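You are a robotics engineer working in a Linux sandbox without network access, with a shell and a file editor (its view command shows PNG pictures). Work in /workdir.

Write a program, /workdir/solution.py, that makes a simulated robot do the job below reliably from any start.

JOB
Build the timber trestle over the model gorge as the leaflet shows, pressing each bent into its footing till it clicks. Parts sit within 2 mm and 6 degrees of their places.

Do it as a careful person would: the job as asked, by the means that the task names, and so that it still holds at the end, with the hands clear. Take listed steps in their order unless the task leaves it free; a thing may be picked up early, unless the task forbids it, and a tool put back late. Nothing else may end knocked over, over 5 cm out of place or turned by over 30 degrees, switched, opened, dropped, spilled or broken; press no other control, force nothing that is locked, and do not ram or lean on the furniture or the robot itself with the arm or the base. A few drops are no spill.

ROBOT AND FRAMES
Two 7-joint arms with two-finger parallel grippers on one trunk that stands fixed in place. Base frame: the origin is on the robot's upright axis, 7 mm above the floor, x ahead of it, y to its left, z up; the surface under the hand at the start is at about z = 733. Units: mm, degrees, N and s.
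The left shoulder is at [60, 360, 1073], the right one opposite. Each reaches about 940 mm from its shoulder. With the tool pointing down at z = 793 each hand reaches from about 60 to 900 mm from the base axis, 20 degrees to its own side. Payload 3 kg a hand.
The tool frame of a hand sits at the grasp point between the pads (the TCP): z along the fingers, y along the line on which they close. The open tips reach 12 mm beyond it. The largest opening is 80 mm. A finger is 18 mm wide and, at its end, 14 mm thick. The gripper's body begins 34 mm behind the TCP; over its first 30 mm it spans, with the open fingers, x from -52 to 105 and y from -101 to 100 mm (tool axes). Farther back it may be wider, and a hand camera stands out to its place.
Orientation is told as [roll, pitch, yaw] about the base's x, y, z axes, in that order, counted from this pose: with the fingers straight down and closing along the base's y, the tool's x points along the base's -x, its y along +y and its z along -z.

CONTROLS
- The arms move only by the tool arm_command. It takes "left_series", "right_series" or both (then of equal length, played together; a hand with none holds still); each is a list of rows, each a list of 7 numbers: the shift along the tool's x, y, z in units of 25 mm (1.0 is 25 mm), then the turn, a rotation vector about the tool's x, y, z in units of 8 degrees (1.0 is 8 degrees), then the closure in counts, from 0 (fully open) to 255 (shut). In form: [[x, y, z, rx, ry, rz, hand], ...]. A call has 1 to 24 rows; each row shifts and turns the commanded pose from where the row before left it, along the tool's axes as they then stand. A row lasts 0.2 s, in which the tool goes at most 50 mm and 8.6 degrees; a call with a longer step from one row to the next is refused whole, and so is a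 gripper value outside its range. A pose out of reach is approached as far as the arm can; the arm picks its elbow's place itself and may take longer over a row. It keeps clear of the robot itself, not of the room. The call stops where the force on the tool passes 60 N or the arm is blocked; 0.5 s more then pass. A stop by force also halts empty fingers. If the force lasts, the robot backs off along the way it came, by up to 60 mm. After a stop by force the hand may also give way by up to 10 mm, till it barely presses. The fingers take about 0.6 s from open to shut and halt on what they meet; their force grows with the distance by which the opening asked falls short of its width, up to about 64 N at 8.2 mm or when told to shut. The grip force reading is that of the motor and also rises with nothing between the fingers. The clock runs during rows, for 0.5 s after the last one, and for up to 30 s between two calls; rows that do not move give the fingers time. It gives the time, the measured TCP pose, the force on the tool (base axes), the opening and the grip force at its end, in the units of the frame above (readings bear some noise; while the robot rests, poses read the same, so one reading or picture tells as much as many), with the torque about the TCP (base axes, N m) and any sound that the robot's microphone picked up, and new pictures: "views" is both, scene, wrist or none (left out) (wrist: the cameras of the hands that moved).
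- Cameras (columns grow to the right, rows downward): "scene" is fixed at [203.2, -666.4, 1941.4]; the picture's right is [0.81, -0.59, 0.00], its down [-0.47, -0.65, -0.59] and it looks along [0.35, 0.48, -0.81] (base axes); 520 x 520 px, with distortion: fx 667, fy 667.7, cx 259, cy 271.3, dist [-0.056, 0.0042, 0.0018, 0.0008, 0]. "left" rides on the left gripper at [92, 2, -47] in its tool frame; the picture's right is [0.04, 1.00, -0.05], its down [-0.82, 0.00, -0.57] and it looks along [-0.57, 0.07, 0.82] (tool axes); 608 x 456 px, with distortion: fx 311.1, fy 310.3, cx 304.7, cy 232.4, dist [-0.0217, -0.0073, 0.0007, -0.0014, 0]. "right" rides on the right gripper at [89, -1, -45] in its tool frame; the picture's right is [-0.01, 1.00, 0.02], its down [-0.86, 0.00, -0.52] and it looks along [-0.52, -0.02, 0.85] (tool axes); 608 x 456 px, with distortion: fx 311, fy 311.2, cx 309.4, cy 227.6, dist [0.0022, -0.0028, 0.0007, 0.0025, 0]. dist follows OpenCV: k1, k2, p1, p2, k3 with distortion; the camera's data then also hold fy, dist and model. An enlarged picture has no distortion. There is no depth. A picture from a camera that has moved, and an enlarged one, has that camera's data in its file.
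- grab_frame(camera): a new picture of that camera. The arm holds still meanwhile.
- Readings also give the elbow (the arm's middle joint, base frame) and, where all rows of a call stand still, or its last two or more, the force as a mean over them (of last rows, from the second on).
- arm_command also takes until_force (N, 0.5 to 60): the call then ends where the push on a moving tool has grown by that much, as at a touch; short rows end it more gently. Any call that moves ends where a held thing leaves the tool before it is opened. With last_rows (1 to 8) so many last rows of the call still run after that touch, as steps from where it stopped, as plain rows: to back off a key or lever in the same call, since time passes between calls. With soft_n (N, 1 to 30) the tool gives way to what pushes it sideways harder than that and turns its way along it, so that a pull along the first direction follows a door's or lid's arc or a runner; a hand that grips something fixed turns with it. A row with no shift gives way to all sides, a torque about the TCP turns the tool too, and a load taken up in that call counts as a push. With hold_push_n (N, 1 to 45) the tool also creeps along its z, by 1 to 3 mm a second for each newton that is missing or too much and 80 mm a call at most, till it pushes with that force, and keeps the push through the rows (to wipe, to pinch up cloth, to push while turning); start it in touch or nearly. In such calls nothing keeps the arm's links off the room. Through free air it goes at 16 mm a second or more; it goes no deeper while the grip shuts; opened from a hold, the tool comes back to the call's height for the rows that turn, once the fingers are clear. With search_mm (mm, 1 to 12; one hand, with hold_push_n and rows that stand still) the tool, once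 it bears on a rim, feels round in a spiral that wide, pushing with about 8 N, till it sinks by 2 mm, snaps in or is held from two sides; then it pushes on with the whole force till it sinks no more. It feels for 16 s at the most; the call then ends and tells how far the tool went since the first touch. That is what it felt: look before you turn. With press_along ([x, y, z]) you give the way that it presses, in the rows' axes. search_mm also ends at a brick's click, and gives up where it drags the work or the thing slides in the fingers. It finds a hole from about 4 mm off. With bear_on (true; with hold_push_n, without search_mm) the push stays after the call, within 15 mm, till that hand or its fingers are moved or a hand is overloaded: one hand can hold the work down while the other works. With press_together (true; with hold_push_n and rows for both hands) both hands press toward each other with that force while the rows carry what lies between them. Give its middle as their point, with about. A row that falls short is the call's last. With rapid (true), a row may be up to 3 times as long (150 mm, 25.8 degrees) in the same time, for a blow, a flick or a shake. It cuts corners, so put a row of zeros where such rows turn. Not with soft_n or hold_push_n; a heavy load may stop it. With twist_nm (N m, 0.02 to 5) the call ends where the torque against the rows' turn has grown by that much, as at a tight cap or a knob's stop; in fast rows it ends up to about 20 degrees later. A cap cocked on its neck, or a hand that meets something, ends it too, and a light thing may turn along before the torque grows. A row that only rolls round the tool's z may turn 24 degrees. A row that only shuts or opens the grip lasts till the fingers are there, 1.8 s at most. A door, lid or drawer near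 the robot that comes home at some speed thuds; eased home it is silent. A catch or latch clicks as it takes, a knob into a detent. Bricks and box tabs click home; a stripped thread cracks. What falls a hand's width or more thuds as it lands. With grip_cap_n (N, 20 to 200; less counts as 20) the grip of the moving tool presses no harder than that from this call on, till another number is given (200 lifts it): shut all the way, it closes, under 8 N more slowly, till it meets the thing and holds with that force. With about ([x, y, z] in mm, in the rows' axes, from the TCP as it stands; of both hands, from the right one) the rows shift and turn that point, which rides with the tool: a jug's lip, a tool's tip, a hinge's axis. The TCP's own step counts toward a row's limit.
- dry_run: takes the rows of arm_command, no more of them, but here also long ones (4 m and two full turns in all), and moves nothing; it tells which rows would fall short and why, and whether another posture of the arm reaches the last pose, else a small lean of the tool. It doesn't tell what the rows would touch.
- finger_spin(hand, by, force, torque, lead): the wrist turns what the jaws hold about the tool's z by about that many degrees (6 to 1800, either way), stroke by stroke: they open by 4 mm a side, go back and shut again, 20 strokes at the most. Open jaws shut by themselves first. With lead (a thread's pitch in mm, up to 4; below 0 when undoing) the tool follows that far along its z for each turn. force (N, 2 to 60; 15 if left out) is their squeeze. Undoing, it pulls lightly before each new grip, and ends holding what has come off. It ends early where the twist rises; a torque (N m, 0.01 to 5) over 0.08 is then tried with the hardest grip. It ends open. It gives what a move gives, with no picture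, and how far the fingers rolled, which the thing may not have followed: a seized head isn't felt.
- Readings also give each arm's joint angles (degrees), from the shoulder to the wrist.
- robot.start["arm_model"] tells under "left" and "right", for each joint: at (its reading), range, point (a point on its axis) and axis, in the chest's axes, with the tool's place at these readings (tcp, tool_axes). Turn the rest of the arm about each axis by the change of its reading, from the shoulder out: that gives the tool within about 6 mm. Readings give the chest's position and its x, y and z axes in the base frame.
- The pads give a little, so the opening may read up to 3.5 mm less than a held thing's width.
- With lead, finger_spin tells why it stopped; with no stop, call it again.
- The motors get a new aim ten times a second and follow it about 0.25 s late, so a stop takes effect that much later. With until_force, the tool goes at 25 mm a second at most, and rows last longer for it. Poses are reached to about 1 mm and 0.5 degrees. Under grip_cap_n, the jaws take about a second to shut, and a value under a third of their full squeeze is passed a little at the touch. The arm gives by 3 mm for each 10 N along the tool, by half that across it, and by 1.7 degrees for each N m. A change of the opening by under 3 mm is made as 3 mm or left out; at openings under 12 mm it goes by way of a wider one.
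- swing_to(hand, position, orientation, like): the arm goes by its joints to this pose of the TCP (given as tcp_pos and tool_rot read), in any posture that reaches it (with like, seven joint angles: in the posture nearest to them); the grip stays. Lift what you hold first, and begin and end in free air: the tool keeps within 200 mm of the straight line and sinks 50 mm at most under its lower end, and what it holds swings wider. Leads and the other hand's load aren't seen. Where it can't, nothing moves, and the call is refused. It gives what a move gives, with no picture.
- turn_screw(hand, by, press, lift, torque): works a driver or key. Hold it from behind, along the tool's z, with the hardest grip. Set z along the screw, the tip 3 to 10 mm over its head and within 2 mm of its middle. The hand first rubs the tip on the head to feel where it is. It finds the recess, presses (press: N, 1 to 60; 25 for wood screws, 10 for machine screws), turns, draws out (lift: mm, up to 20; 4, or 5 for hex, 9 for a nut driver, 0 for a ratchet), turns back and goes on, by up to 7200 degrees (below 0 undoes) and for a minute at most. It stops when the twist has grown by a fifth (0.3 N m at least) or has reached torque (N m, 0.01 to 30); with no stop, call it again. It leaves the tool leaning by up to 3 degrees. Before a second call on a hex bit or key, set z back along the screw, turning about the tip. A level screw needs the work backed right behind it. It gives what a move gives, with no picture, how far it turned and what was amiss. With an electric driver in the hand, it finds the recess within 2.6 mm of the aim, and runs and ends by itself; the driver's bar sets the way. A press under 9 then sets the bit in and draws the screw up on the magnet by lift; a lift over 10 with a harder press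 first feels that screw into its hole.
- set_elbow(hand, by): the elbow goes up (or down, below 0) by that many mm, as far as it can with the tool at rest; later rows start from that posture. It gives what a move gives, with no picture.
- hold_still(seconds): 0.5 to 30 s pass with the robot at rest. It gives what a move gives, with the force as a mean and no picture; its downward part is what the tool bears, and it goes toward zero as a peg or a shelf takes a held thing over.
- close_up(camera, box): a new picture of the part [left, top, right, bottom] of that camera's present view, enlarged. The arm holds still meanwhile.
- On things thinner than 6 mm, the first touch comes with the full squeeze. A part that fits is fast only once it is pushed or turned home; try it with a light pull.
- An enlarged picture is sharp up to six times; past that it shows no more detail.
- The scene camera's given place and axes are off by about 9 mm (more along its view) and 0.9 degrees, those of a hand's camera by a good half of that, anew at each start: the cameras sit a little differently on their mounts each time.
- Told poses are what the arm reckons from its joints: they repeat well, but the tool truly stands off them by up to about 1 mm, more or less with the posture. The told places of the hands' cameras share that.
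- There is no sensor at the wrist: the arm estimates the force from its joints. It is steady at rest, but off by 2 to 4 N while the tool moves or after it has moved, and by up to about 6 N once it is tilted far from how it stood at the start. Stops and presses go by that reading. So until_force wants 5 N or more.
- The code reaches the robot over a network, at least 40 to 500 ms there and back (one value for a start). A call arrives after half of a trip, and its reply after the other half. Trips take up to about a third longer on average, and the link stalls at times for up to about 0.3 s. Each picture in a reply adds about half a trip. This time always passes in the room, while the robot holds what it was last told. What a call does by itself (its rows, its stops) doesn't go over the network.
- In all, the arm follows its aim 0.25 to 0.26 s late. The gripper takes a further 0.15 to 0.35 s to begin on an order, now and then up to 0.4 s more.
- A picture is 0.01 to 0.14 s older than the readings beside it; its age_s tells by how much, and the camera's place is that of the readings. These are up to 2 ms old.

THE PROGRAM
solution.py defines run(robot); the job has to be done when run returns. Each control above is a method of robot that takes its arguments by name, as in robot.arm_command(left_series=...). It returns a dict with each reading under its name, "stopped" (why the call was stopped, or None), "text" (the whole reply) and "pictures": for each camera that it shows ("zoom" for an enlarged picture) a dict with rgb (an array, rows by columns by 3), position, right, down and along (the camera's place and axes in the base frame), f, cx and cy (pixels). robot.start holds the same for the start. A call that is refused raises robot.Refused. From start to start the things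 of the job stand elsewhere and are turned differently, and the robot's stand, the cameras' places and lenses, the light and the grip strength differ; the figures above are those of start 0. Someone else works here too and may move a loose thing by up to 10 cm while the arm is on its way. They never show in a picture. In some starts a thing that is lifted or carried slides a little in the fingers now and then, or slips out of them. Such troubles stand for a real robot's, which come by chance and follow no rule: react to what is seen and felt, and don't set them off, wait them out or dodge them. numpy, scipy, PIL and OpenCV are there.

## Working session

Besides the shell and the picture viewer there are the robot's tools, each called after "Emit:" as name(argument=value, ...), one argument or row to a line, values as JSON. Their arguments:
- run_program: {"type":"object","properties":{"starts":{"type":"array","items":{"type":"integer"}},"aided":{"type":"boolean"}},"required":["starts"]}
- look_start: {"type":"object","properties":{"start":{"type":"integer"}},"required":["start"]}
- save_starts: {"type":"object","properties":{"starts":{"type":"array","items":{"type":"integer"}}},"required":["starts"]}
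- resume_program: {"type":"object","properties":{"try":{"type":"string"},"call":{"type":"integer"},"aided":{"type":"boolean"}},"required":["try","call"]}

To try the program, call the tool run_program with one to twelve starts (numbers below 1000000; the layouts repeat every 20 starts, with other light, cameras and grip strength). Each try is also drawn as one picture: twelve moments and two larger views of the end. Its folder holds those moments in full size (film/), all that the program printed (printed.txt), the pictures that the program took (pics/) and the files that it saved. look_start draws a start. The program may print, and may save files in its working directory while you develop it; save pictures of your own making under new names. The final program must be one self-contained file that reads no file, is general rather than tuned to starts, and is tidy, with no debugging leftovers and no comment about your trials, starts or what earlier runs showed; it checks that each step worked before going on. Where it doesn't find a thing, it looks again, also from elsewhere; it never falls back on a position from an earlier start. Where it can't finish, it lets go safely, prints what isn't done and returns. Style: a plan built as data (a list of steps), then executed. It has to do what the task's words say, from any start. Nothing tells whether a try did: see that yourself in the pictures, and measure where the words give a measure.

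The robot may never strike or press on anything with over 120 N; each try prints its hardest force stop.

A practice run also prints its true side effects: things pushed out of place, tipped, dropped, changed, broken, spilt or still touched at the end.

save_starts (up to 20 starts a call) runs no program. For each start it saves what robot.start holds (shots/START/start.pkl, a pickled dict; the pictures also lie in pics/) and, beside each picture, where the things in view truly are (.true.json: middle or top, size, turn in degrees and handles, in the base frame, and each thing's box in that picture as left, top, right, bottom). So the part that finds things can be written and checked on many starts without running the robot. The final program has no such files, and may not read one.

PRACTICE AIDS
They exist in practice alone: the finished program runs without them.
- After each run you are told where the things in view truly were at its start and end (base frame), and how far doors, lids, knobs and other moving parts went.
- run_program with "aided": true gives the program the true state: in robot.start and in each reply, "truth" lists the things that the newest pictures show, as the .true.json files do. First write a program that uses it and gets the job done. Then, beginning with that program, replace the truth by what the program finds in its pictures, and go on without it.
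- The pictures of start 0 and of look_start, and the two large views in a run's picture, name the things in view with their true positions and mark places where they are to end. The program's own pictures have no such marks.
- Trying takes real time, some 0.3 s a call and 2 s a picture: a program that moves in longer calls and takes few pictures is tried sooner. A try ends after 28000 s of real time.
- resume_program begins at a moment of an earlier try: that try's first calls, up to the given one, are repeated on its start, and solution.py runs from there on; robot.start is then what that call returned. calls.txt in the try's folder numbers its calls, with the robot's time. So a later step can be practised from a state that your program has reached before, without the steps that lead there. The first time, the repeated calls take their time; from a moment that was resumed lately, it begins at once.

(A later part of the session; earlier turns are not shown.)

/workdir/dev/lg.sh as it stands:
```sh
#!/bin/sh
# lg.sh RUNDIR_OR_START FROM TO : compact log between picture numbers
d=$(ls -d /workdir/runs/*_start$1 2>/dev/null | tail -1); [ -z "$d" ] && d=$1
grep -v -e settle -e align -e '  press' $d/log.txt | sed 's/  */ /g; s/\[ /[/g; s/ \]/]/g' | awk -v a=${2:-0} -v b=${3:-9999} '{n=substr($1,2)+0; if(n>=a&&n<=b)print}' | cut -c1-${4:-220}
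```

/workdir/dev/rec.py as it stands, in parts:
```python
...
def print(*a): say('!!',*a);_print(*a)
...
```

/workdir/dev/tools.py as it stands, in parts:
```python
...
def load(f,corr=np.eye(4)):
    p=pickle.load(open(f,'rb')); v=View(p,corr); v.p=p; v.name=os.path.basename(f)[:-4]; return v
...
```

Emit:
run_program(
  starts=[1,3,4,7,8,9,10,12,13,14,16,18],
  aided=true,
)

```text
start 1: the program ran to its end; ended at 618 s after 251 calls; force stops 0; side effects: none; picture: runs/019_start1/film.png
truly, at the start (base frame, mm): stone abutment middle [809.0, -165.0, 758.0], turned -51.0 degrees; fire barrel platform middle [543.0, -233.0, 745.0], turned 103.0 degrees; stone abutment middle [773.0, -325.0, 758.0], turned -164.0 degrees; fire barrel platform middle [566.0, 64.0, 759.0], turned 85.0 degrees; stringer span middle [601.0, -282.0, 755.0], turned -90.0 degrees; stringer span middle [658.0, -282.0, 755.0], turned -90.0 degrees; stringer span middle [716.0, -281.0, 755.0], turned -90.0 degrees; bridge track middle [627.0, -39.0, 762.0], turned -90.0 degrees; short trestle bent middle [608.0, 225.0, 770.0], turned 87.0 degrees; medium trestle bent middle [761.0, 179.0, 780.0], turned 93.0 degrees; tall trestle bent middle [612.0, 176.0, 787.0], turned 85.0 degrees; medium trestle bent middle [742.0, 232.0, 780.0], turned 90.0 degrees; short trestle bent middle [628.0, 199.0, 770.0], turned -90.0 degrees; model gorge middle [711.0, -38.0, 784.0], turned -90.0 degrees; trestle board middle [689.0, -38.0, 747.0], turned -90.0 degrees; rail cleaner bottle middle [927.0, 252.0, 811.0], turned -93.0 degrees
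truly, at the end (base frame, mm): stone abutment middle [809.0, -165.0, 758.0], turned -51.0 degrees; fire barrel platform middle [543.0, -233.0, 745.0], turned 103.0 degrees; stone abutment middle [773.0, -325.0, 758.0], turned -164.0 degrees; fire barrel platform middle [566.0, 64.0, 759.0], turned 85.0 degrees; stringer span middle [601.0, -282.0, 755.0], turned -90.0 degrees; stringer span middle [658.0, -282.0, 755.0], turned -90.0 degrees; stringer span middle [716.0, -281.0, 755.0], turned -90.0 degrees; bridge track middle [498.0, -1.0, 740.0], turned -90.0 degrees; short trestle bent middle [608.0, 225.0, 770.0], turned 87.0 degrees; medium trestle bent middle [761.0, 179.0, 780.0], turned 93.0 degrees; tall trestle bent middle [612.0, 176.0, 787.0], turned 85.0 degrees; medium trestle bent middle [742.0, 232.0, 780.0], turned 90.0 degrees; short trestle bent middle [628.0, 199.0, 770.0], turned -90.0 degrees
Stopped: a loose stringer was not found. Not done: clear the stringer on the right; clear the platform on the right; fit the tall bent in the middle; fit the medium bent on the right; fit the medium bent on the left; fit the short bent on the right; fit the short bent on the left; fit the abutment on the left; fit the abutment on the right; fit the stringer on the left; fit the stringer in the middle; fit the stringer on the right; fit the track in the middle; fit the platform on the left; fit the platform on the right; check the track in the middle; check the platform on the left; check the platform on the right.

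start 3: the program ran to its end; ended at 2198 s after 1052 calls; force stops 0; side effects: none; picture: runs/019_start3/film.png
truly, at the start (base frame, mm): stone abutment middle [735.0, -157.0, 762.0], turned 177.0 degrees; fire barrel platform middle [559.0, 205.0, 762.0], turned 55.0 degrees; stone abutment middle [786.0, -229.0, 749.0], turned -68.0 degrees; fire barrel platform middle [482.0, -263.0, 749.0], turned -34.0 degrees; stringer span middle [545.0, -289.0, 759.0], turned -93.0 degrees; stringer span middle [601.0, -293.0, 759.0], turned -93.0 degrees; stringer span middle [657.0, -296.0, 759.0], turned -93.0 degrees; bridge track middle [586.0, -55.0, 765.0], turned -93.0 degrees; short trestle bent middle [619.0, 206.0, 773.0], turned 82.0 degrees; medium trestle bent middle [715.0, 187.0, 782.0], turned 99.0 degrees; tall trestle bent middle [593.0, 153.0, 789.0], turned 95.0 degrees; medium trestle bent middle [698.0, 232.0, 782.0], turned 74.0 degrees; short trestle bent middle [602.0, 176.0, 773.0], turned 87.0 degrees; model gorge middle [667.0, -60.0, 787.0], turned -93.0 degrees; trestle board middle [646.0, -59.0, 750.0], turned -93.0 degrees; trestle leaflet middle [899.0, -86.0, 865.0], turned -91.0 degrees
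truly, at the end (base frame, mm): stone abutment middle [676.0, 74.0, 825.0], turned -94.0 degrees; fire barrel platform middle [643.0, -10.0, 843.0], turned 86.0 degrees; stone abutment middle [659.0, -193.0, 825.0], turned 87.0 degrees; fire barrel platform middle [692.0, -110.0, 843.0], turned -3.0 degrees; stringer span middle [667.0, -59.0, 840.0], turned -94.0 degrees; stringer span middle [662.0, -156.0, 840.0], turned -93.0 degrees; bridge track middle [668.0, -59.0, 847.0], turned -93.0 degrees; short trestle bent middle [673.0, 37.0, 817.0], turned 87.0 degrees; medium trestle bent middle [670.0, -11.0, 808.0], turned 87.0 degrees; tall trestle bent middle [667.0, -60.0, 801.0], turned 86.0 degrees; medium trestle bent middle [664.0, -108.0, 808.0], turned 86.0 degrees; short trestle bent middle [662.0, -156.0, 817.0], turned 87.0 degrees
Setback (fit the abutment on the right): it does not go in.
Setback (check the track in the middle): it does not sit right.
Setback (check the track in the middle): no hand can take it.
Setback (check the track in the middle): no hand can take it.
Setback (check the track in the middle): no hand can take it.
Setback (check the track in the middle): no hand can take it.
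Setback (check the track in the middle): no hand can take it.
Setback (check the track in the middle): no hand can take it.
Setback (check the track in the middle): no hand can take it.
Setback (check the track in the middle): no hand can take it.
Setback (check the track in the middle): no hand can take it.
Setback (check the track in the middle): no hand can take it.
Setback (check the track in the middle): no hand can take it.
Stopped: it was not possible to check the track in the middle. Not done: check the track in the middle; check the platform on the left; check the platform on the right.

start 4: the program ran to its end; ended at 1773 s after 836 calls; force stops 0; side effects: none; picture: runs/019_start4/film.png
truly, at the start (base frame, mm): stone abutment middle [734.0, -268.0, 763.0], turned 28.0 degrees; fire barrel platform middle [578.0, 265.0, 748.0], turned 173.0 degrees; stone abutment middle [771.0, -242.0, 750.0], turned -8.0 degrees; fire barrel platform middle [527.0, 14.0, 763.0], turned 137.0 degrees; stringer span middle [537.0, -303.0, 760.0], turned -94.0 degrees; stringer span middle [593.0, -307.0, 760.0], turned -94.0 degrees; stringer span middle [648.0, -311.0, 760.0], turned -94.0 degrees; bridge track middle [581.0, -69.0, 766.0], turned -94.0 degrees; short trestle bent middle [604.0, 219.0, 774.0], turned 90.0 degrees; medium trestle bent middle [710.0, 148.0, 783.0], turned 86.0 degrees; tall trestle bent middle [585.0, 97.0, 790.0], turned 94.0 degrees; medium trestle bent middle [709.0, 182.0, 783.0], turned 90.0 degrees; short trestle bent middle [600.0, 161.0, 774.0], turned 86.0 degrees; contact cleaner can middle [711.0, 387.0, 806.0], turned -139.0 degrees; rail cleaner bottle middle [867.0, 365.0, 816.0], turned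 -38.0 degrees; model gorge middle [662.0, -75.0, 788.0], turned -94.0 degrees
truly, at the end (base frame, mm): fire barrel platform middle [638.0, -26.0, 844.0], turned 85.0 degrees; stone abutment middle [652.0, -209.0, 826.0], turned 85.0 degrees; fire barrel platform middle [686.0, -125.0, 844.0], turned 86.0 degrees; stringer span middle [662.0, -76.0, 840.0], turned -94.0 degrees; stringer span middle [655.0, -172.0, 840.0], turned -94.0 degrees; bridge track middle [662.0, -76.0, 847.0], turned -94.0 degrees; short trestle bent middle [669.0, 21.0, 818.0], turned 86.0 degrees; medium trestle bent middle [666.0, -27.0, 808.0], turned 86.0 degrees; tall trestle bent middle [662.0, -75.0, 802.0], turned 86.0 degrees; medium trestle bent middle [658.0, -123.0, 808.0], turned 86.0 degrees; short trestle bent middle [654.0, -171.0, 818.0], turned 86.0 degrees
Setback (clear the track in the middle): it slipped in the fingers.
Setback (fit the abutment on the right): it does not go in.
Setback (fit the platform on the right): it has slid too far in the fingers.
The trestle is built.

start 7: the program ran to its end; ended at 671 s after 280 calls; force stops 0; side effects: none; picture: runs/019_start7/film.png
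truly, at the start (base frame, mm): stone abutment middle [845.0, -279.0, 750.0], turned 130.0 degrees; fire barrel platform middle [650.0, 370.0, 751.0], turned -27.0 degrees; stone abutment middle [822.0, -73.0, 763.0], turned 123.0 degrees; fire barrel platform middle [567.0, 151.0, 751.0], turned 152.0 degrees; stringer span middle [657.0, -203.0, 761.0], turned -84.0 degrees; stringer span middle [711.0, -197.0, 761.0], turned -84.0 degrees; stringer span middle [765.0, -191.0, 761.0], turned -84.0 degrees; bridge track middle [658.0, 27.0, 766.0], turned -84.0 degrees; short trestle bent middle [613.0, 268.0, 774.0], turned 111.0 degrees; medium trestle bent middle [721.0, 267.0, 783.0], turned 104.0 degrees; tall trestle bent middle [637.0, 187.0, 790.0], turned 91.0 degrees; medium trestle bent middle [737.0, 302.0, 783.0], turned 96.0 degrees; short trestle bent middle [613.0, 233.0, 774.0], turned 93.0 degrees; rail cleaner bottle middle [732.0, 452.0, 818.0], turned -83.0 degrees; model gorge middle [736.0, 35.0, 788.0], turned -84.0 degrees
truly, at the end (base frame, mm): stone abutment middle [845.0, -279.0, 750.0], turned 130.0 degrees; fire barrel platform middle [650.0, 370.0, 751.0], turned -27.0 degrees; stone abutment middle [568.0, -231.0, 750.0], turned 99.0 degrees; fire barrel platform middle [567.0, 151.0, 751.0], turned 152.0 degrees; stringer span middle [657.0, -203.0, 761.0], turned -84.0 degrees; stringer span middle [711.0, -197.0, 761.0], turned -84.0 degrees; stringer span middle [765.0, -191.0, 761.0], turned -84.0 degrees; bridge track middle [540.0, -42.0, 746.0], turned -84.0 degrees; short trestle bent middle [613.0, 268.0, 774.0], turned 111.0 degrees; medium trestle bent middle [741.0, -11.0, 808.0], turned 96.0 degrees; tall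 trestle bent middle [736.0, 35.0, 801.0], turned 96.0 degrees; medium trestle bent middle [731.0, 81.0, 808.0], turned 96.0 degrees; short trestle bent middle [746.0, -57.0, 818.0], turned 96.0 degrees; model gorge middle [736.0, 35.0, 788.0], turned -84.0 degrees; trestle board middle [715.0, 33.0, 752.0], turned -84.0 degrees; trestle leaflet middle [980.0, 41.0, 867.0], turned -90.0 degrees
Stopped: row 1 steps farther than a row can; nothing moved. Not done: fit the short bent on the right; fit the short bent on the left; fit the abutment on the left; fit the abutment on the right; fit the stringer on the left; fit the stringer in the middle; fit the stringer on the right; fit the track in the middle; fit the platform on the left; fit the platform on the right; check the track in the middle; check the platform on the left; check the platform on the right.

start 8: the program ran to its end; ended at 1473 s after 768 calls; force stops 0; side effects: none; picture: runs/019_start8/film.png
truly, at the start (base frame, mm): stone abutment middle [817.0, -92.0, 756.0], turned 120.0 degrees; fire barrel platform middle [610.0, 225.0, 756.0], turned -142.0 degrees; stone abutment middle [839.0, -289.0, 744.0], turned -136.0 degrees; fire barrel platform middle [512.0, -67.0, 743.0], turned 104.0 degrees; stringer span middle [635.0, -197.0, 753.0], turned -89.0 degrees; stringer span middle [688.0, -196.0, 753.0], turned -89.0 degrees; stringer span middle [742.0, -196.0, 753.0], turned -89.0 degrees; bridge track middle [658.0, 30.0, 759.0], turned -89.0 degrees; short trestle bent middle [654.0, 310.0, 766.0], turned 87.0 degrees; medium trestle bent middle [769.0, 265.0, 776.0], turned -96.0 degrees; tall trestle bent middle [662.0, 193.0, 782.0], turned 103.0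 degrees; medium trestle bent middle [772.0, 309.0, 776.0], turned 91.0 degrees; short trestle bent middle [653.0, 274.0, 766.0], turned 78.0 degrees; model gorge middle [736.0, 31.0, 780.0], turned -89.0 degrees; trestle board middle [716.0, 31.0, 745.0], turned -89.0 degrees
truly, at the end (base frame, mm): stone abutment middle [735.0, 159.0, 817.0], turned 91.0 degrees; fire barrel platform middle [763.0, -15.0, 834.0], turned -90.0 degrees; stone abutment middle [737.0, -98.0, 817.0], turned -89.0 degrees; fire barrel platform middle [708.0, 77.0, 834.0], turned -179.0 degrees; stringer span middle [736.0, 30.0, 831.0], turned -89.0 degrees; stringer span middle [737.0, -62.0, 831.0], turned -90.0 degrees; bridge track middle [736.0, 30.0, 837.0], turned -89.0 degrees; short trestle bent middle [735.0, 123.0, 809.0], turned 91.0 degrees; medium trestle bent middle [736.0, -16.0, 800.0], turned -89.0 degrees; tall trestle bent middle [736.0, 31.0, 793.0], turned 91.0 degrees; medium trestle bent middle [735.0, 77.0, 800.0], turned 91.0 degrees; short trestle bent middle [737.0, -62.0, 809.0], turned 90.0 degrees
Setback (fit the abutment on the left): it has slid too far in the fingers.
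The trestle is built.

start 9: the program ran to its end; ended at 190 s after 127 calls; force stops 0; side effects: none; picture: runs/019_start9/film.png
truly, at the start (base frame, mm): stone abutment middle [781.0, -195.0, 759.0], turned 23.0 degrees; fire barrel platform middle [520.0, 227.0, 746.0], turned -108.0 degrees; stone abutment middle [822.0, -353.0, 746.0], turned 134.0 degrees; fire barrel platform middle [523.0, -87.0, 746.0], turned -103.0 degrees; stringer span middle [579.0, -299.0, 756.0], turned -91.0 degrees; stringer span middle [635.0, -300.0, 756.0], turned -91.0 degrees; stringer span middle [691.0, -301.0, 756.0], turned -91.0 degrees; bridge track middle [609.0, -63.0, 763.0], turned -91.0 degrees; short trestle bent middle [614.0, 212.0, 770.0], turned 89.0 degrees; medium trestle bent middle [724.0, 162.0, 780.0], turned 89.0 degrees; tall trestle bent middle [626.0, 106.0, 787.0], turned 94.0 degrees; medium trestle bent middle [731.0, 234.0, 780.0], turned 105.0 degrees; short trestle bent middle [613.0, 168.0, 770.0], turned 89.0 degrees; model gorge middle [690.0, -64.0, 784.0], turned -91.0 degrees; trestle board middle [669.0, -64.0, 748.0], turned -91.0 degrees; contact cleaner can middle [870.0, 351.0, 802.0], turned 52.0 degrees
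truly, at the end (base frame, mm): stone abutment middle [781.0, -195.0, 759.0], turned 23.0 degrees; stone abutment middle [822.0, -353.0, 746.0], turned 134.0 degrees; fire barrel platform middle [523.0, -87.0, 746.0], turned -103.0 degrees; stringer span middle [579.0, -299.0, 756.0], turned -91.0 degrees; stringer span middle [635.0, -300.0, 756.0], turned -91.0 degrees; stringer span middle [691.0, -301.0, 756.0], turned -91.0 degrees; bridge track middle [609.0, -63.0, 763.0], turned -91.0 degrees; short trestle bent middle [614.0, 212.0, 770.0], turned 89.0 degrees; medium trestle bent middle [724.0, 162.0, 780.0], turned 89.0 degrees; tall trestle bent middle [626.0, 106.0, 787.0], turned 94.0 degrees; medium trestle bent middle [731.0, 234.0, 780.0], turned 105.0 degrees; short trestle bent middle [613.0, 168.0, 770.0], turned 89.0 degrees
Stopped: the gorge was not found. Not done: the whole trestle.

start 10: the program ran to its end; ended at 2067 s after 1121 calls; force stops 5, the hardest at 148 N; side effects: none; picture: runs/019_start10/film.png
truly, at the start (base frame, mm): stone abutment middle [867.0, -448.0, 745.0], turned -61.0 degrees; fire barrel platform middle [552.0, -285.0, 745.0], turned -160.0 degrees; stone abutment middle [808.0, -292.0, 758.0], turned 74.0 degrees; fire barrel platform middle [581.0, -225.0, 745.0], turned -37.0 degrees; stringer span middle [634.0, -344.0, 755.0], turned -92.0 degrees; stringer span middle [691.0, -346.0, 755.0], turned -92.0 degrees; stringer span middle [748.0, -348.0, 755.0], turned -92.0 degrees; bridge track middle [668.0, -103.0, 762.0], turned -92.0 degrees; short trestle bent middle [670.0, 198.0, 770.0], turned 86.0 degrees; medium trestle bent middle [790.0, 108.0, 780.0], turned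 91.0 degrees; tall trestle bent middle [676.0, 89.0, 787.0], turned 88.0 degrees; medium trestle bent middle [792.0, 174.0, 780.0], turned 88.0 degrees; short trestle bent middle [673.0, 120.0, 770.0], turned 87.0 degrees; rail cleaner bottle middle [959.0, 306.0, 812.0], turned 154.0 degrees; model gorge middle [751.0, -106.0, 784.0], turned -92.0 degrees; trestle board middle [729.0, -105.0, 747.0], turned -92.0 degrees
truly, at the end (base frame, mm): stone abutment middle [747.0, -243.0, 824.0], turned -92.0 degrees; fire barrel platform middle [779.0, -156.0, 842.0], turned 178.0 degrees; stone abutment middle [756.0, 31.0, 824.0], turned -92.0 degrees; fire barrel platform middle [725.0, -56.0, 842.0], turned -2.0 degrees; stringer span middle [755.0, -8.0, 838.0], turned -92.0 degrees; stringer span middle [752.0, -107.0, 838.0], turned -92.0 degrees; bridge track middle [751.0, -107.0, 846.0], turned -92.0 degrees; short trestle bent middle [749.0, -205.0, 815.0], turned 88.0 degrees; medium trestle bent middle [753.0, -57.0, 805.0], turned 88.0 degrees; tall trestle bent middle [752.0, -106.0, 799.0], turned 88.0 degrees; medium trestle bent middle [750.0, -156.0, 805.0], turned 88.0 degrees; short trestle bent middle [755.0, -8.0, 815.0], turned 88.0 degrees
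Setback (fit the short bent on the right): no hand can take it.
Setback (fit the short bent on the right): no hand can take it.
Setback (fit the short bent on the right): no hand can take it.
Setback (fit the short bent on the left): no hand can take it.
Setback (fit the stringer in the middle): it is no longer where it was.
The trestle is built.

start 12: the program ran to its end; ended at 78 s after 58 calls; force stops 0; side effects: none; picture: runs/019_start12/film.png
truly, at the start (base frame, mm): stone abutment middle [809.0, 71.0, 756.0], turned -105.0 degrees; fire barrel platform middle [687.0, 297.0, 756.0], turned -56.0 degrees; stone abutment middle [806.0, -124.0, 756.0], turned 73.0 degrees; fire barrel platform middle [566.0, -73.0, 743.0], turned -81.0 degrees; stringer span middle [636.0, -126.0, 753.0], turned -87.0 degrees; stringer span middle [690.0, -123.0, 753.0], turned -87.0 degrees; stringer span middle [743.0, -120.0, 753.0], turned -87.0 degrees; bridge track middle [649.0, 103.0, 759.0], turned -87.0 degrees; short trestle bent middle [616.0, 355.0, 766.0], turned 85.0 degrees; medium trestle bent middle [749.0, 345.0, 776.0], turned 87.0 degrees; tall trestle bent middle [640.0, 285.0, 782.0], turned 93.0 degrees; medium trestle bent middle [720.0, 387.0, 776.0], turned 112.0 degrees; short trestle bent middle [638.0, 327.0, 766.0], turned 93.0 degrees
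truly, at the end (base frame, mm): stone abutment middle [809.0, 71.0, 756.0], turned -105.0 degrees; fire barrel platform middle [687.0, 297.0, 756.0], turned -56.0 degrees; stone abutment middle [806.0, -124.0, 756.0], turned 73.0 degrees; fire barrel platform middle [566.0, -73.0, 743.0], turned -81.0 degrees; stringer span middle [636.0, -126.0, 753.0], turned -87.0 degrees; stringer span middle [690.0, -123.0, 753.0], turned -87.0 degrees; stringer span middle [743.0, -120.0, 753.0], turned -87.0 degrees; bridge track middle [649.0, 103.0, 759.0], turned -87.0 degrees; short trestle bent middle [616.0, 355.0, 766.0], turned 85.0 degrees; medium trestle bent middle [749.0, 345.0, 776.0], turned 87.0 degrees; tall trestle bent middle [640.0, 285.0, 782.0], turned 93.0 degrees; medium trestle bent middle [720.0, 387.0, 776.0], turned 112.0 degrees; short trestle bent middle [638.0, 327.0, 766.0], turned 93.0 degrees
Stopped: the gorge was not found. Not done: the whole trestle.

start 13: the program ran to its end; ended at 419 s after 210 calls; force stops 0; side effects: none; picture: runs/019_start13/film.png
truly, at the start (base frame, mm): stone abutment middle [817.0, -231.0, 764.0], turned 122.0 degrees; fire barrel platform middle [671.0, 214.0, 765.0], turned -175.0 degrees; stone abutment middle [767.0, -426.0, 751.0], turned -107.0 degrees; fire barrel platform middle [535.0, 179.0, 751.0], turned -68.0 degrees; stringer span middle [614.0, -323.0, 761.0], turned -88.0 degrees; stringer span middle [670.0, -320.0, 761.0], turned -88.0 degrees; stringer span middle [726.0, -318.0, 761.0], turned -88.0 degrees; bridge track middle [632.0, -86.0, 767.0], turned -88.0 degrees; short trestle bent middle [598.0, 200.0, 775.0], turned 107.0 degrees; medium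 trestle bent middle [735.0, 144.0, 785.0], turned 92.0 degrees; tall trestle bent middle [626.0, 102.0, 792.0], turned 92.0 degrees; medium trestle bent middle [740.0, 215.0, 785.0], turned 92.0 degrees; short trestle bent middle [615.0, 128.0, 775.0], turned 104.0 degrees; model gorge middle [712.0, -83.0, 789.0], turned -88.0 degrees; trestle board middle [691.0, -84.0, 753.0], turned -88.0 degrees
truly, at the end (base frame, mm): stone abutment middle [816.0, -231.0, 764.0], turned 122.0 degrees; fire barrel platform middle [671.0, 214.0, 765.0], turned -175.0 degrees; stone abutment middle [767.0, -426.0, 751.0], turned -107.0 degrees; fire barrel platform middle [535.0, 179.0, 751.0], turned -68.0 degrees; stringer span middle [614.0, -323.0, 761.0], turned -88.0 degrees; stringer span middle [669.0, -320.0, 761.0], turned -88.0 degrees; stringer span middle [725.0, -318.0, 761.0], turned -88.0 degrees; bridge track middle [507.0, -12.0, 746.0], turned -88.0 degrees; short trestle bent middle [598.0, 200.0, 775.0], turned 107.0 degrees; medium trestle bent middle [735.0, 144.0, 785.0], turned 92.0 degrees; tall trestle bent middle [711.0, -83.0, 803.0], turned 93.0 degrees; medium trestle bent middle [713.0, -131.0, 811.0], turned 92.0 degrees; short trestle bent middle [614.0, 128.0, 775.0], turned 104.0 degrees; model gorge middle [711.0, -83.0, 789.0], turned -88.0 degrees; trestle board middle [691.0, -84.0, 753.0], turned -88.0 degrees; trestle leaflet middle [972.0, -28.0, 868.0], turned -89.0 degrees
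Stopped: row 1 steps farther than a row can; nothing moved. Not done: fit the medium bent on the right; fit the medium bent on the left; fit the short bent on the right; fit the short bent on the left; fit the abutment on the left; fit the abutment on the right; fit the stringer on the left; fit the stringer in the middle; fit the stringer on the right; fit the track in the middle; fit the platform on the left; fit the platform on the right; check the track in the middle; check the platform on the left; check the platform on the right.

start 14: the program ran to its end; ended at 1239 s after 614 calls; force stops 0; side effects: none; picture: runs/019_start14/film.png
truly, at the start (base frame, mm): stone abutment middle [773.0, -322.0, 747.0], turned 85.0 degrees; fire barrel platform middle [537.0, -203.0, 748.0], turned -17.0 degrees; stone abutment middle [853.0, -74.0, 756.0], turned 80.0 degrees; fire barrel platform middle [570.0, 27.0, 746.0], turned -112.0 degrees; stringer span middle [638.0, -224.0, 758.0], turned -89.0 degrees; stringer span middle [692.0, -223.0, 758.0], turned -89.0 degrees; stringer span middle [746.0, -222.0, 758.0], turned -89.0 degrees; bridge track middle [660.0, 5.0, 764.0], turned -89.0 degrees; short trestle bent middle [651.0, 284.0, 771.0], turned 97.0 degrees; medium trestle bent middle [770.0, 239.0, 781.0], turned 96.0 degrees; tall trestle bent middle [645.0, 201.0, 787.0], turned 94.0 degrees; medium trestle bent middle [764.0, 273.0, 781.0], turned 91.0 degrees; short trestle bent middle [657.0, 229.0, 771.0], turned 91.0 degrees; model gorge middle [738.0, 7.0, 785.0], turned -89.0 degrees; trestle board middle [717.0, 6.0, 749.0], turned -89.0 degrees
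truly, at the end (base frame, mm): stone abutment middle [735.0, 136.0, 822.0], turned 91.0 degrees; fire barrel platform middle [537.0, -203.0, 748.0], turned -17.0 degrees; stone abutment middle [853.0, -74.0, 755.0], turned 80.0 degrees; fire barrel platform middle [570.0, 27.0, 746.0], turned -112.0 degrees; stringer span middle [638.0, -224.0, 758.0], turned -89.0 degrees; stringer span middle [692.0, -223.0, 758.0], turned -89.0 degrees; stringer span middle [746.0, -222.0, 758.0], turned -89.0 degrees; bridge track middle [500.0, 0.0, 743.0], turned -89.0 degrees; short trestle bent middle [736.0, 100.0, 814.0], turned 91.0 degrees; medium trestle bent middle [737.0, 53.0, 805.0], turned 91.0 degrees; tall trestle bent middle [738.0, 6.0, 798.0], turned 91.0 degrees; medium trestle bent middle [738.0, -40.0, 805.0], turned 91.0 degrees; short trestle bent middle [739.0, -87.0, 814.0], turned 91.0 degrees
Setback (fit the abutment on the right): no hand can take it.
Setback (fit the abutment on the right): no hand can take it.
Setback (fit the abutment on the right): no hand can take it.
Setback (fit the abutment on the right): no hand can take it.
Setback (fit the abutment on the right): no hand can take it.
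Setback (fit the abutment on the right): no hand can take it.
Setback (fit the abutment on the right): no hand can take it.
Setback (fit the abutment on the right): no hand can take it.
Setback (fit the abutment on the right): no hand can take it.
Setback (fit the abutment on the right): no hand can take it.
Setback (fit the abutment on the right): no hand can take it.
Setback (fit the abutment on the right): no hand can take it.
Stopped: it was not possible to fit the abutment on the right. Not done: fit the abutment on the right; fit the stringer on the left; fit the stringer in the middle; fit the stringer on the right; fit the track in the middle; fit the platform on the left; fit the platform on the right; check the track in the middle; check the platform on the left; check the platform on the right.

start 16: the program ran to its end; ended at 702 s after 290 calls; force stops 0; side effects: none; picture: runs/019_start16/film.png
truly, at the start (base frame, mm): stone abutment middle [845.0, -53.0, 767.0], turned 28.0 degrees; fire barrel platform middle [560.0, -223.0, 754.0], turned -127.0 degrees; stone abutment middle [877.0, -423.0, 753.0], turned 174.0 degrees; fire barrel platform middle [524.0, -258.0, 754.0], turned -81.0 degrees; stringer span middle [617.0, -362.0, 764.0], turned -95.0 degrees; stringer span middle [674.0, -367.0, 764.0], turned -95.0 degrees; stringer span middle [731.0, -371.0, 764.0], turned -95.0 degrees; bridge track middle [665.0, -122.0, 771.0], turned -95.0 degrees; short trestle bent middle [695.0, 147.0, 779.0], turned 87.0 degrees; medium trestle bent middle [801.0, 83.0, 789.0], turned 85.0 degrees; tall trestle bent middle [690.0, 85.0, 796.0], turned 86.0 degrees; medium trestle bent middle [794.0, 130.0, 789.0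], turned 86.0 degrees; short trestle bent middle [687.0, 115.0, 779.0], turned 85.0 degrees; model gorge middle [748.0, -129.0, 793.0], turned -95.0 degrees; trestle board middle [726.0, -127.0, 755.0], turned -95.0 degrees; contact cleaner can middle [743.0, 373.0, 810.0], turned -114.0 degrees
truly, at the end (base frame, mm): stone abutment middle [565.0, 250.0, 753.0], turned 86.0 degrees; fire barrel platform middle [560.0, -223.0, 754.0], turned -127.0 degrees; stone abutment middle [877.0, -423.0, 753.0], turned 174.0 degrees; fire barrel platform middle [524.0, -258.0, 754.0], turned -81.0 degrees; stringer span middle [617.0, -362.0, 764.0], turned -95.0 degrees; stringer span middle [674.0, -367.0, 764.0], turned -95.0 degrees; stringer span middle [731.0, -371.0, 764.0], turned -95.0 degrees; bridge track middle [553.0, 10.0, 749.0], turned -95.0 degrees; short trestle bent middle [695.0, 147.0, 779.0], turned 87.0 degrees; medium trestle bent middle [801.0, 83.0, 789.0], turned 85.0 degrees; tall trestle bent middle [748.0, -129.0, 808.0], turned 85.0 degrees; medium trestle bent middle [794.0, 130.0, 789.0], turned 86.0 degrees; short trestle bent middle [687.0, 115.0, 779.0], turned 85.0 degrees
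Stopped: a loose medium bent was not found. Not done: fit the medium bent on the right; fit the medium bent on the left; fit the short bent on the right; fit the short bent on the left; fit the abutment on the left; fit the abutment on the right; fit the stringer on the left; fit the stringer in the middle; fit the stringer on the right; fit the track in the middle; fit the platform on the left; fit the platform on the right; check the track in the middle; check the platform on the left; check the platform on the right.

start 18: the program ran to its end; ended at 820 s after 2317 calls; force stops 0; side effects: none; picture: runs/019_start18/film.png
truly, at the start (base frame, mm): stone abutment middle [815.0, -334.0, 756.0], turned -35.0 degrees; fire barrel platform middle [608.0, 284.0, 744.0], turned 94.0 degrees; stone abutment middle [908.0, -326.0, 743.0], turned 152.0 degrees; fire barrel platform middle [505.0, -24.0, 744.0], turned 11.0 degrees; stringer span middle [643.0, -307.0, 753.0], turned -88.0 degrees; stringer span middle [697.0, -305.0, 753.0], turned -88.0 degrees; stringer span middle [750.0, -303.0, 753.0], turned -88.0 degrees; bridge track middle [661.0, -79.0, 759.0], turned -88.0 degrees; short trestle bent middle [629.0, 199.0, 767.0], turned 96.0 degrees; medium trestle bent middle [761.0, 142.0, 776.0], turned 92.0 degrees; tall trestle bent middle [657.0, 116.0, 782.0], turned 97.0 degrees; medium trestle bent middle [772.0, 172.0, 776.0], turned 78.0 degrees; short trestle bent middle [647.0, 165.0, 767.0], turned 109.0 degrees; rail cleaner bottle middle [766.0, -485.0, 811.0], turned -165.0 degrees; model gorge middle [738.0, -77.0, 780.0], turned -88.0 degrees; trestle board middle [718.0, -77.0, 745.0], turned -88.0 degrees
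truly, at the end (base frame, mm): stone abutment middle [815.0, -334.0, 756.0], turned -35.0 degrees; fire barrel platform middle [608.0, 284.0, 744.0], turned 94.0 degrees; stone abutment middle [908.0, -326.0, 743.0], turned 152.0 degrees; fire barrel platform middle [505.0, -24.0, 744.0], turned 11.0 degrees; stringer span middle [643.0, -307.0, 753.0], turned -88.0 degrees; stringer span middle [697.0, -305.0, 753.0], turned -88.0 degrees; stringer span middle [750.0, -303.0, 753.0], turned -88.0 degrees; bridge track middle [534.0, 149.0, 739.0], turned -88.0 degrees; short trestle bent middle [629.0, 199.0, 767.0], turned 96.0 degrees; medium trestle bent middle [740.0, -123.0, 800.0], turned 93.0 degrees; tall trestle bent middle [738.0, -77.0, 794.0], turned 92.0 degrees; medium trestle bent middle [736.0, -30.0, 800.0], turned 92.0 degrees; short trestle bent middle [647.0, 165.0, 767.0], turned 109.0 degrees; model gorge middle [738.0, -77.0, 780.0], turned -88.0 degrees; trestle board middle [718.0, -77.0, 745.0], turned -88.0 degrees; trestle leaflet middle [973.0, -19.0, 858.0], turned -94.0 degrees
Setback (fit the short bent on the right): no hand can take it.
Setback (fit the short bent on the right): no hand can take it.
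Setback (fit the short bent on the right): no hand can take it.
Setback (fit the short bent on the right): it is no longer where it was.
Setback (fit the short bent on the right): no hand can take it.
Setback (fit the short bent on the right): no hand can take it.
Setback (fit the short bent on the right): no hand can take it.
Setback (fit the short bent on the right): no hand can take it.
Setback (fit the short bent on the right): no hand can take it.
Setback (fit the short bent on the right): no hand can take it.
Setback (fit the short bent on the right): no hand can take it.
Setback (fit the short bent on the right): no hand can take it.
Stopped: it was not possible to fit the short bent on the right. Not done: fit the short bent on the right; fit the short bent on the left; fit the abutment on the left; fit the abutment on the right; fit the stringer on the left; fit the stringer in the middle; fit the stringer on the right; fit the track in the middle; fit the platform on the left; fit the platform on the right; check the track in the middle; check the platform on the left; check the platform on the right.
```

```bash
cd /workdir
grep -n 'MOVE' runs/019_start10/log.txt | sed 's/  */ /g' | cut -c1-520 | head -12; echo; grep -h 'MOVE' runs/019_start*/log.txt | grep -v None | cut -c1-100 | sed 's/  */ /g' | head -20
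```

```text
93:[ 58 581] ** MOVE right None [ 746.1 -68.7 1040. ] [752.33 -57.47 859.71] [ 0. 0. -1.75] [0.1 1.8 0.9] 0.0 ['right hand out of reach, approached as far as the arm can: row 9 (row 9: joint 1 at its end (1 is at the shoulder); short by 14.0 mm and 3.0 degrees)']
96:[ 58 586] ** MOVE right None [751.6 -58.5 852.3] [752.33 -57.47 851.71] [ 0. 0. -1.75] [-0.8 0.9 2.4] 0.0 ['right hand out of reach, approached as far as the arm can: row 1 (row 1: joint 1 at its end (1 is at the shoulder); short by 4.0 mm and 0.0 degrees)']
144:[ 58 611] ** MOVE right None [752. -60.8 915.5] [711.26 -87.31 990.98] [ -4.4 -1.63 -35.54] [-1. 1.9 1.1] 79.8 ['right hand out of reach, approached as far as the arm can: row 1 (row 1: joint 1 at its end (1 is at the shoulder); short by 8.0 mm and 0.0 degrees)']
145:[ 59 613] ** MOVE right None [751.8 -62.8 930.1] [ 743.44 -169.32 995.17] [ 6.77 -1.45 59.28] [-1.1 2. 1.5] 79.8 ['right hand out of reach, approached as far as the arm can: row 1 (row 1: joint 1 at its end (1 is at the shoulder); short by 25.0 mm and 0.0 degrees)']
147:[ 60 616] ** MOVE right None [753.5 -65.1 943.3] [552.75 124.56 958.78] [ 9.77 -31.68 240.23] [-1.1 1.7 1. ] 79.8 ['right hand out of reach, approached as far as the arm can: row 1 (row 1: joint 1 at its end (1 is at the shoulder); short by 6.0 mm and 6.0 degrees)']
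148:[ 61 618] ** MOVE right None [753.3 -66.4 952.8] [655.02 35.63 998.17] [ 7.71 -0.17 49.28] [-0.1 0.5 0.5] 79.8 ['right hand out of reach, approached as far as the arm can: row 1 (row 1: joint 1 at its end (1 is at the shoulder); short by 17.0 mm and 0.0 degrees)']
149:[ 62 620] ** MOVE right None [755.4 -69.4 961.7] [667.47 85.23 970.29] [ 14.92 -8.87 190.16] [-0.7 3.3 1.4] 79.8 ['right hand out of reach, approached as far as the arm can: row 1 (row 1: joint 1 at its end (1 is at the shoulder); short by 4.0 mm and 5.0 degrees)']
151:[ 63 641] ** MOVE right None [756. -71.8 971.4] [ 596. 82.13 1002.27] [ 3.76 -6.23 0.08] [-1.3 1.8 1.4] 79.8 ['right hand out of reach, approached as far as the arm can: row 1 (row 1: joint 1 at its end (1 is at the shoulder); short by 30.0 mm and 0.0 degrees)']
152:[ 64 644] ** MOVE right None [755.7 -72.3 980.6] [666.42 47.49 988.9 ] [ 12.12 -12.02 129.83] [0. 1.3 0.6] 79.8 []
153:[ 65 647] ** MOVE right None [ 788.9 -110.1 950.4] [679.15 101.93 972.25] [ 12.64 -3.7 209.69] [-0.8 0.7 1.6] 79.8 []
198:[ 71 747] ** MOVE right None [ 671.4 82. 1015.3] [ 330. -500. 1070.] [0. 0. 0.] [ 0. 0.8 -0.2] 79.8 ['right hand out of reach, approached as far as the arm can: row 1 (row 1: joint 1 at its end (1 is at the shoulder); short by 25.0 mm and 7.0 degrees)']
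199:[ 71 750] ** MOVE left None [ 674.7 171.8 1034.8] [671.22 159.46 975.59] [ 1.7 0.76 56.46] [-22.6 33.5 36.7] 79.7 ['left hand out of reach, approached as far as the arm can: row 13 (row 13: the arm would meet the other arm; short by 8.0 mm and 0.0 degrees)']

[ 72 754] ** MOVE left stopped in row 8 (left hand): the force on the tool passed its limit at 7
[ 72 756] ** MOVE left stopped in row 5 (left hand): the force on the tool passed its limit at 8
[ 72 757] ** MOVE left stopped in row 6 (left hand): the force on the tool passed its limit at 7
[ 74 789] ** MOVE left stopped in row 4 (left hand): the force on the tool passed its limit at 7
[ 74 807] ** MOVE right stopped in row 16 (right hand): the force on the tool passed its limit a
```

```bash
cd /workdir && dev/lg.sh 10 49 76 330 | grep -v -e 'in hand' | sed 's/right hand out of reach, approached as far as the arm can: //; s/left hand out of reach, approached as far as the arm can: //'; grep -m1 'passed its limit' runs/019_start10/log.txt | sed 's/  */ /g' | cut -c200-900; python3 - <<'EOF'
import pickle
s=pickle.load(open('/workdir/shots/0/start.pkl','rb'))
for n in ('left','right'): print(s['arm_model'][n])
EOF
```

```text
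[49 477] slid 0 0.61
[49 490] touch [0.04 -0.18 1.49] [-0.04 -0.24 -0.14] [1.5 -0.4 1.9] 0
[51 525] STEP fit the medium bent on the left
[51 528] GRASP medium bent left 9 from [790. 107. 780.] 0 [-0. -10. 1.] [-0. -10. -2.] 8 12 to [752. -57. 775.] 0
[52 532] pregrasp 50 [-0.23 -0.05 -0.11 0.13 0.05 -0.04] 0.82
[52 536] closed [0.03 0.26 -0.3] 7.1 7.9 [0.7 -0.7 0.1]
[52 541] watcher [-198.77 -254.9 283.03] [34.72 -13.65 30.45]
[56 555] slid 0 0.66
[56 562] touch [0.47 -0.5 1.9] [0.15 0.17 -0.06] [1.3 -0.5 -0.2] 0
[58 581] ** MOVE right None [746.1 -68.7 1040.] [752.33 -57.47 859.71] [0. 0. -1.75] [0.1 1.8 0.9] 0.0 ['row 9 (row 9: joint 1 at its end (1 is at the shoulder); short by 14.0 mm and 3.0 degrees)']
[58 586] ** MOVE right None [751.6 -58.5 852.3] [752.33 -57.47 851.71] [0. 0. -1.75] [-0.8 0.9 2.4] 0.0 ['row 1 (row 1: joint 1 at its end (1 is at the shoulder); short by 4.0 mm and 0.0 degrees)']
[58 598] STEP fit the short bent on the right
[58 599] dry run failed 5
[58 599] dry run failed 5
[58 599] dry run failed 5
[58 599] dry run failed 6
[58 600] dry run failed 6
[58 600] dry run failed 6
[58 600] dry run failed 7
[58 600] dry run failed 7
[58 601] dry run failed 7
[58 601] dry run failed 7
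[58 601] dry run failed 8
[58 602] dry run failed 8
[58 602] dry run failed 8
[58 602] dry run failed 8
[58 602] dry run failed 8
[58 603] dry run failed 8
[58 603] dry run failed 8
[58 603] dry run failed 8
[58 603] dry run failed 8
[58 604] dry run failed 8
[58 604] dry run failed 8
[58 604] dry run failed 8
[58 605] dry run failed 8
[58 605] dry run failed 9
[58 605] dry run failed 9
[58 606] dry run failed 9
[58 606] dry run failed 9
[58 607] dry run failed 9
[58 607] dry run failed 9
[58 607] dry run failed 9
[58 607] dry run failed 9
[58 608] dry run failed 9
[58 608] dry run failed 10
[58 608] dry run failed 10
[58 608] dry run failed 10
[58 609] dry run failed 10
[58 609] dry run failed 10
[58 609] dry run failed 10
[58 610] dry run failed 10
[58 610] dry run failed 10
[58 610] !! Setback (fit the short bent on the right): no hand can take it.
[58 611] ** MOVE right None [752. -60.8 915.5] [711.26 -87.31 990.98] [-4.4 -1.63 -35.54] [-1. 1.9 1.1] 79.8 ['row 1 (row 1: joint 1 at its end (1 is at the shoulder); short by 8.0 mm and 0.0 degrees)']
[59 613] ** MOVE right None [751.8 -62.8 930.1] [743.44 -169.32 995.17] [6.77 -1.45 59.28] [-1.1 2. 1.5] 79.8 ['row 1 (row 1: joint 1 at its end (1 is at the shoulder); short by 25.0 mm and 0.0 degrees)']
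[60 614] board [-0.13 -1.07 0. 0. -0. -0.05] 0.87
[60 616] ** MOVE right None [753.5 -65.1 943.3] [552.75 124.56 958.78] [9.77 -31.68 240.23] [-1.1 1.7 1.] 79.8 ['row 1 (row 1: joint 1 at its end (1 is at the shoulder); short by 6.0 mm and 6.0 degrees)']
[61 618] ** MOVE right None [753.3 -66.4 952.8] [655.02 35.63 998.17] [7.71 -0.17 49.28] [-0.1 0.5 0.5] 79.8 ['row 1 (row 1: joint 1 at its end (1 is at the shoulder); short by 17.0 mm and 0.0 degrees)']
[62 620] ** MOVE right None [755.4 -69.4 961.7] [667.47 85.23 970.29] [14.92 -8.87 190.16] [-0.7 3.3 1.4] 79.8 ['row 1 (row 1: joint 1 at its end (1 is at the shoulder); short by 4.0 mm and 5.0 degrees)']
[63 635] found short[674, 119, 771]L1:0.54
[63 641] ** MOVE right None [756. -71.8 971.4] [596. 82.13 1002.27] [3.76 -6.23 0.08] [-1.3 1.8 1.4] 79.8 ['row 1 (row 1: joint 1 at its end (1 is at the shoulder); short by 30.0 mm and 0.0 degrees)']
[64 644] ** MOVE right None [755.7 -72.3 980.6] [666.42 47.49 988.9] [12.12 -12.02 129.83] [0. 1.3 0.6] 79.8 []
[65 647] ** MOVE right None [788.9 -110.1 950.4] [679.15 101.93 972.25] [12.64 -3.7 209.69] [-0.8 0.7 1.6] 79.8 []
[66 680] found short[674, 119, 771]L1:0.56
[66 686] dry run failed 5
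[66 686] dry run failed 5
[66 686] dry run failed 6
[66 687] dry run failed 6
[66 687] dry run failed 6
[66 687] dry run failed 7
[66 687] dry run failed 7
[66 688] dry run failed 7
[66 688] dry run failed 7
[66 688] dry run failed 7
[66 688] dry run failed 8
[66 689] dry run failed 8
[66 689] dry run failed 8
[66 689] dry run failed 8
[66 689] dry run failed 8
[66 690] dry run failed 8
[66 690] dry run failed 8
[66 690] dry run failed 8
[66 690] dry run failed 8
[66 690] dry run failed 8
[66 691] dry run failed 8
[66 691] dry run failed 8
[66 691] dry run failed 9
[66 692] dry run failed 9
[66 692] dry run failed 9
[66 692] dry run failed 9
[66 692] dry run failed 9
[66 693] dry run failed 9
[66 693] dry run failed 9
[66 693] dry run failed 9
[66 693] dry run failed 9
[66 694] dry run failed 10
[66 694] dry run failed 10
[66 694] dry run failed 10
[66 694] dry run failed 10
[66 695] dry run failed 10
[66 695] dry run failed 10
[66 695] dry run failed 10
[66 695] dry run failed 10
[66 696] dry run failed 10
[66 696] !! Setback (fit the short bent on the right): no hand can take it.
[68 702] board [0.3 -1.2 0. -0. 0. -0.02] 0.85
[71 740] found short[671, 196, 770]L0:0.67
[71 747] ** MOVE right None [671.4 82. 1015.3] [330. -500. 1070.] [0. 0. 0.] [0. 0.8 -0.2] 79.8 ['row 1 (row 1: joint 1 at its end (1 is at the shoulder); short by 25.0 mm and 7.0 degrees)']
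[71 750] ** MOVE left None [674.7 171.8 1034.8] [671.22 159.46 975.59] [1.7 0.76 56.46] [-22.6 33.5 36.7] 79.7 ['row 13 (row 13: the arm would meet the other arm; short by 8.0 mm and 0.0 degrees)']
[72 754] ** MOVE left stopped in row 8 (left hand): the force on the tool passed its limit at 78 N (the readings are from after the stop) (hand on the other arm); the commanded pose is now the measured one [631.6 201.6 1031.9] [570.56 246.16 1009.02] [-9.27 -10.48 -27.21] [-0.5 1. 1.2] 79.7 ([[-7.9, 10.1, 23.6, 113.0, -0.7, 56.4
[72 756] ** MOVE left stopped in row 5 (left hand): the force on the tool passed its limit at 84 N (the readings are from after the stop) (hand on the other arm); the commanded pose is now the measured one [619.6 219.6 1036.1] [557.47 227.32 1006.48] [-1.89 -14.37 -44.45] [0.6 1.2 1.2] 79.7 ([[-9.5, 5.7, 23.8, 118.4, -1.5, 52.5,
[72 757] ** MOVE left stopped in row 6 (left hand): the force on the tool passed its limit at 73 N (the readings are from after the stop) (hand on the other arm); the commanded pose is now the measured one [589.4 246.7 1040.1] [547.79 251.4 1017.5] [-9.58 -13.21 -26.47] [1. 0.4 0.] 79.7 ([[-11.8, -3.4, 22.5, 129.6, 9.9, 45.1, -3
[74 781] found short[670, 197, 770]L0:0.60
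[74 789] ** MOVE left stopped in row 4 (left hand): the force on the tool passed its limit at 78 N (the readings are from after the stop) (hand on the other arm); the commanded pose is now the measured one [706.4 181.5 1005.4] [330. 500. 1070.] [0. 0. -0.] [0.1 1.7 -1.8] 79.7 ([[4.4, 35.0, 19.1, 77.6, -20.0, 83.9, -58.3], [158.3
[74 789] dry run failed 14
[74 790] dry run failed 15
[74 790] dry run failed 15
[74 791] dry run failed 16
[74 791] dry run failed 16
[74 791] dry run failed 16
[74 792] dry run failed 17
[74 792] dry run failed 17
[74 793] dry run failed 17
[74 793] dry run failed 17
[74 793] dry run failed 17
[74 794] dry run failed 18
[74 794] dry run failed 18
[74 795] dry run failed 18
[74 795] dry run failed 18
[74 795] dry run failed 18
[74 796] dry run failed 18
[74 796] dry run failed 18
[74 797] dry run failed 18
[74 797] dry run failed 18
[74 797] dry run failed 19
[74 798] dry run failed 19
[74 798] dry run failed 19
[74 798] dry run failed 19
[74 799] dry run failed 19
[74 799] dry run failed 19
[74 800] dry run failed 19
[74 800] dry run failed 19
[74 801] dry run failed 19
[74 801] dry run failed 19
[74 801] dry run failed 20
[74 802] dry run failed 20
[74 802] dry run failed 20
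[74 803] dry run failed 20
[74 803] dry run failed 20
[74 803] dry run failed 20
[74 804] dry run failed 20
[74 804] dry run failed 20
[74 804] dry run failed 20
[74 805] dry run failed 20
[74 805] !! Setback (fit the short bent on the right): no hand can take it.
[74 807] ** MOVE right stopped in row 16 (right hand): the force on the tool passed its limit at 148 N (the readings are from after the stop); the commanded pose is now the measured one [529.9 -355.8 772.5] [711.26 -87.31 990.98] [-4.4 -1.63 -35.54] [0.4 0.4 2.9] 79.7 ([[4.2, 36.2, 19.4, 75.6, -18.9, 85.7, -59.2], [85.7, -82.4, 
[76 817] board [0.19 -0.76 0. -0. -0. 0.02] 0.88
red one [ 631.6 201.6 1031.9] [ 570.56 246.16 1009.02] [ -9.27 -10.48 -27.21] [-0.5 1. 1.2] 79.7 ([[-7.9, 10.1, 23.6, 113.0, -0.7, 56.4, 33.7], [162.2, -75.6, -89.4, 89.1, -83.1, 71.7, -127.6]], [[193.2, 344.9, 1371.1], [376.0, -374.8, 1152.0]]) []
{'at': [14.34, -2.96, 5.05, 123.08, 0.3, 59.88, 19.23], 'range': [[-164.0, 164.0], [-99.0, 99.0], [-164.0, 164.0], [6.0, 174.0], [-164.0, 164.0], [-33.0, 179.0], [-209.0, 119.0]], 'point': [[60.0, 360.0, 0.0], [60.0, 360.0, 0.0], [44.2, 364.0, 315.6], [121.9, 336.7, 319.8], [474.5, 213.3, 198.4], [474.5, 213.3, 198.4], [557.5, 184.3, 91.4]], 'axis': [[0.0, 0.0, -1.0], [0.2476, 0.9689, 0.0], [0.05, -0.0128, -0.9987], [0.3318, 0.9433, 0.0045], [-0.8166, 0.2848, 0.502], [0.3294, 0.9442, 0.0], [0.0002, -0.0001, 1.0]], 'slides': [False, False, False, False, False, False, False], 'tcp': [557.5, 184.3, -8.6], 'tool_axes': [[-1.0, -0.0001, 0.0002], [-0.0001, 1.0, 0.0001], [-0.0002, 0.0001, -1.0]]}
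{'at': [10.94, -20.52, 8.0, 139.47, 3.18, 60.88, 16.8], 'range': [[-164.0, 164.0], [-99.0, 99.0], [-164.0, 164.0], [6.0, 174.0], [-164.0, 164.0], [-33.0, 179.0], [-209.0, 119.0]], 'point': [[60.0, -360.0, 0.0], [60.0, -360.0, 0.0], [-48.7, -381.0, 296.0], [24.2, -355.2, 324.6], [382.3, -241.7, 209.8], [382.3, -241.7, 209.8], [466.5, -216.2, 102.8]], 'axis': [[0.0, 0.0, 1.0], [-0.1899, 0.9818, 0.0], [-0.3441, -0.0665, 0.9366], [-0.316, 0.9475, -0.0488], [0.8361, 0.2538, -0.4863], [-0.2906, 0.9568, -0.0003], [0.0005, -0.0002, -1.0]], 'slides': [False, False, False, False, False, False, False], 'tcp': [466.6, -216.2, 2.8], 'tool_axes': [[-1.0, -0.0016, -0.0005], [-0.0016, 1.0, -0.0002], [0.0005, -0.0002, -1.0]]}
```

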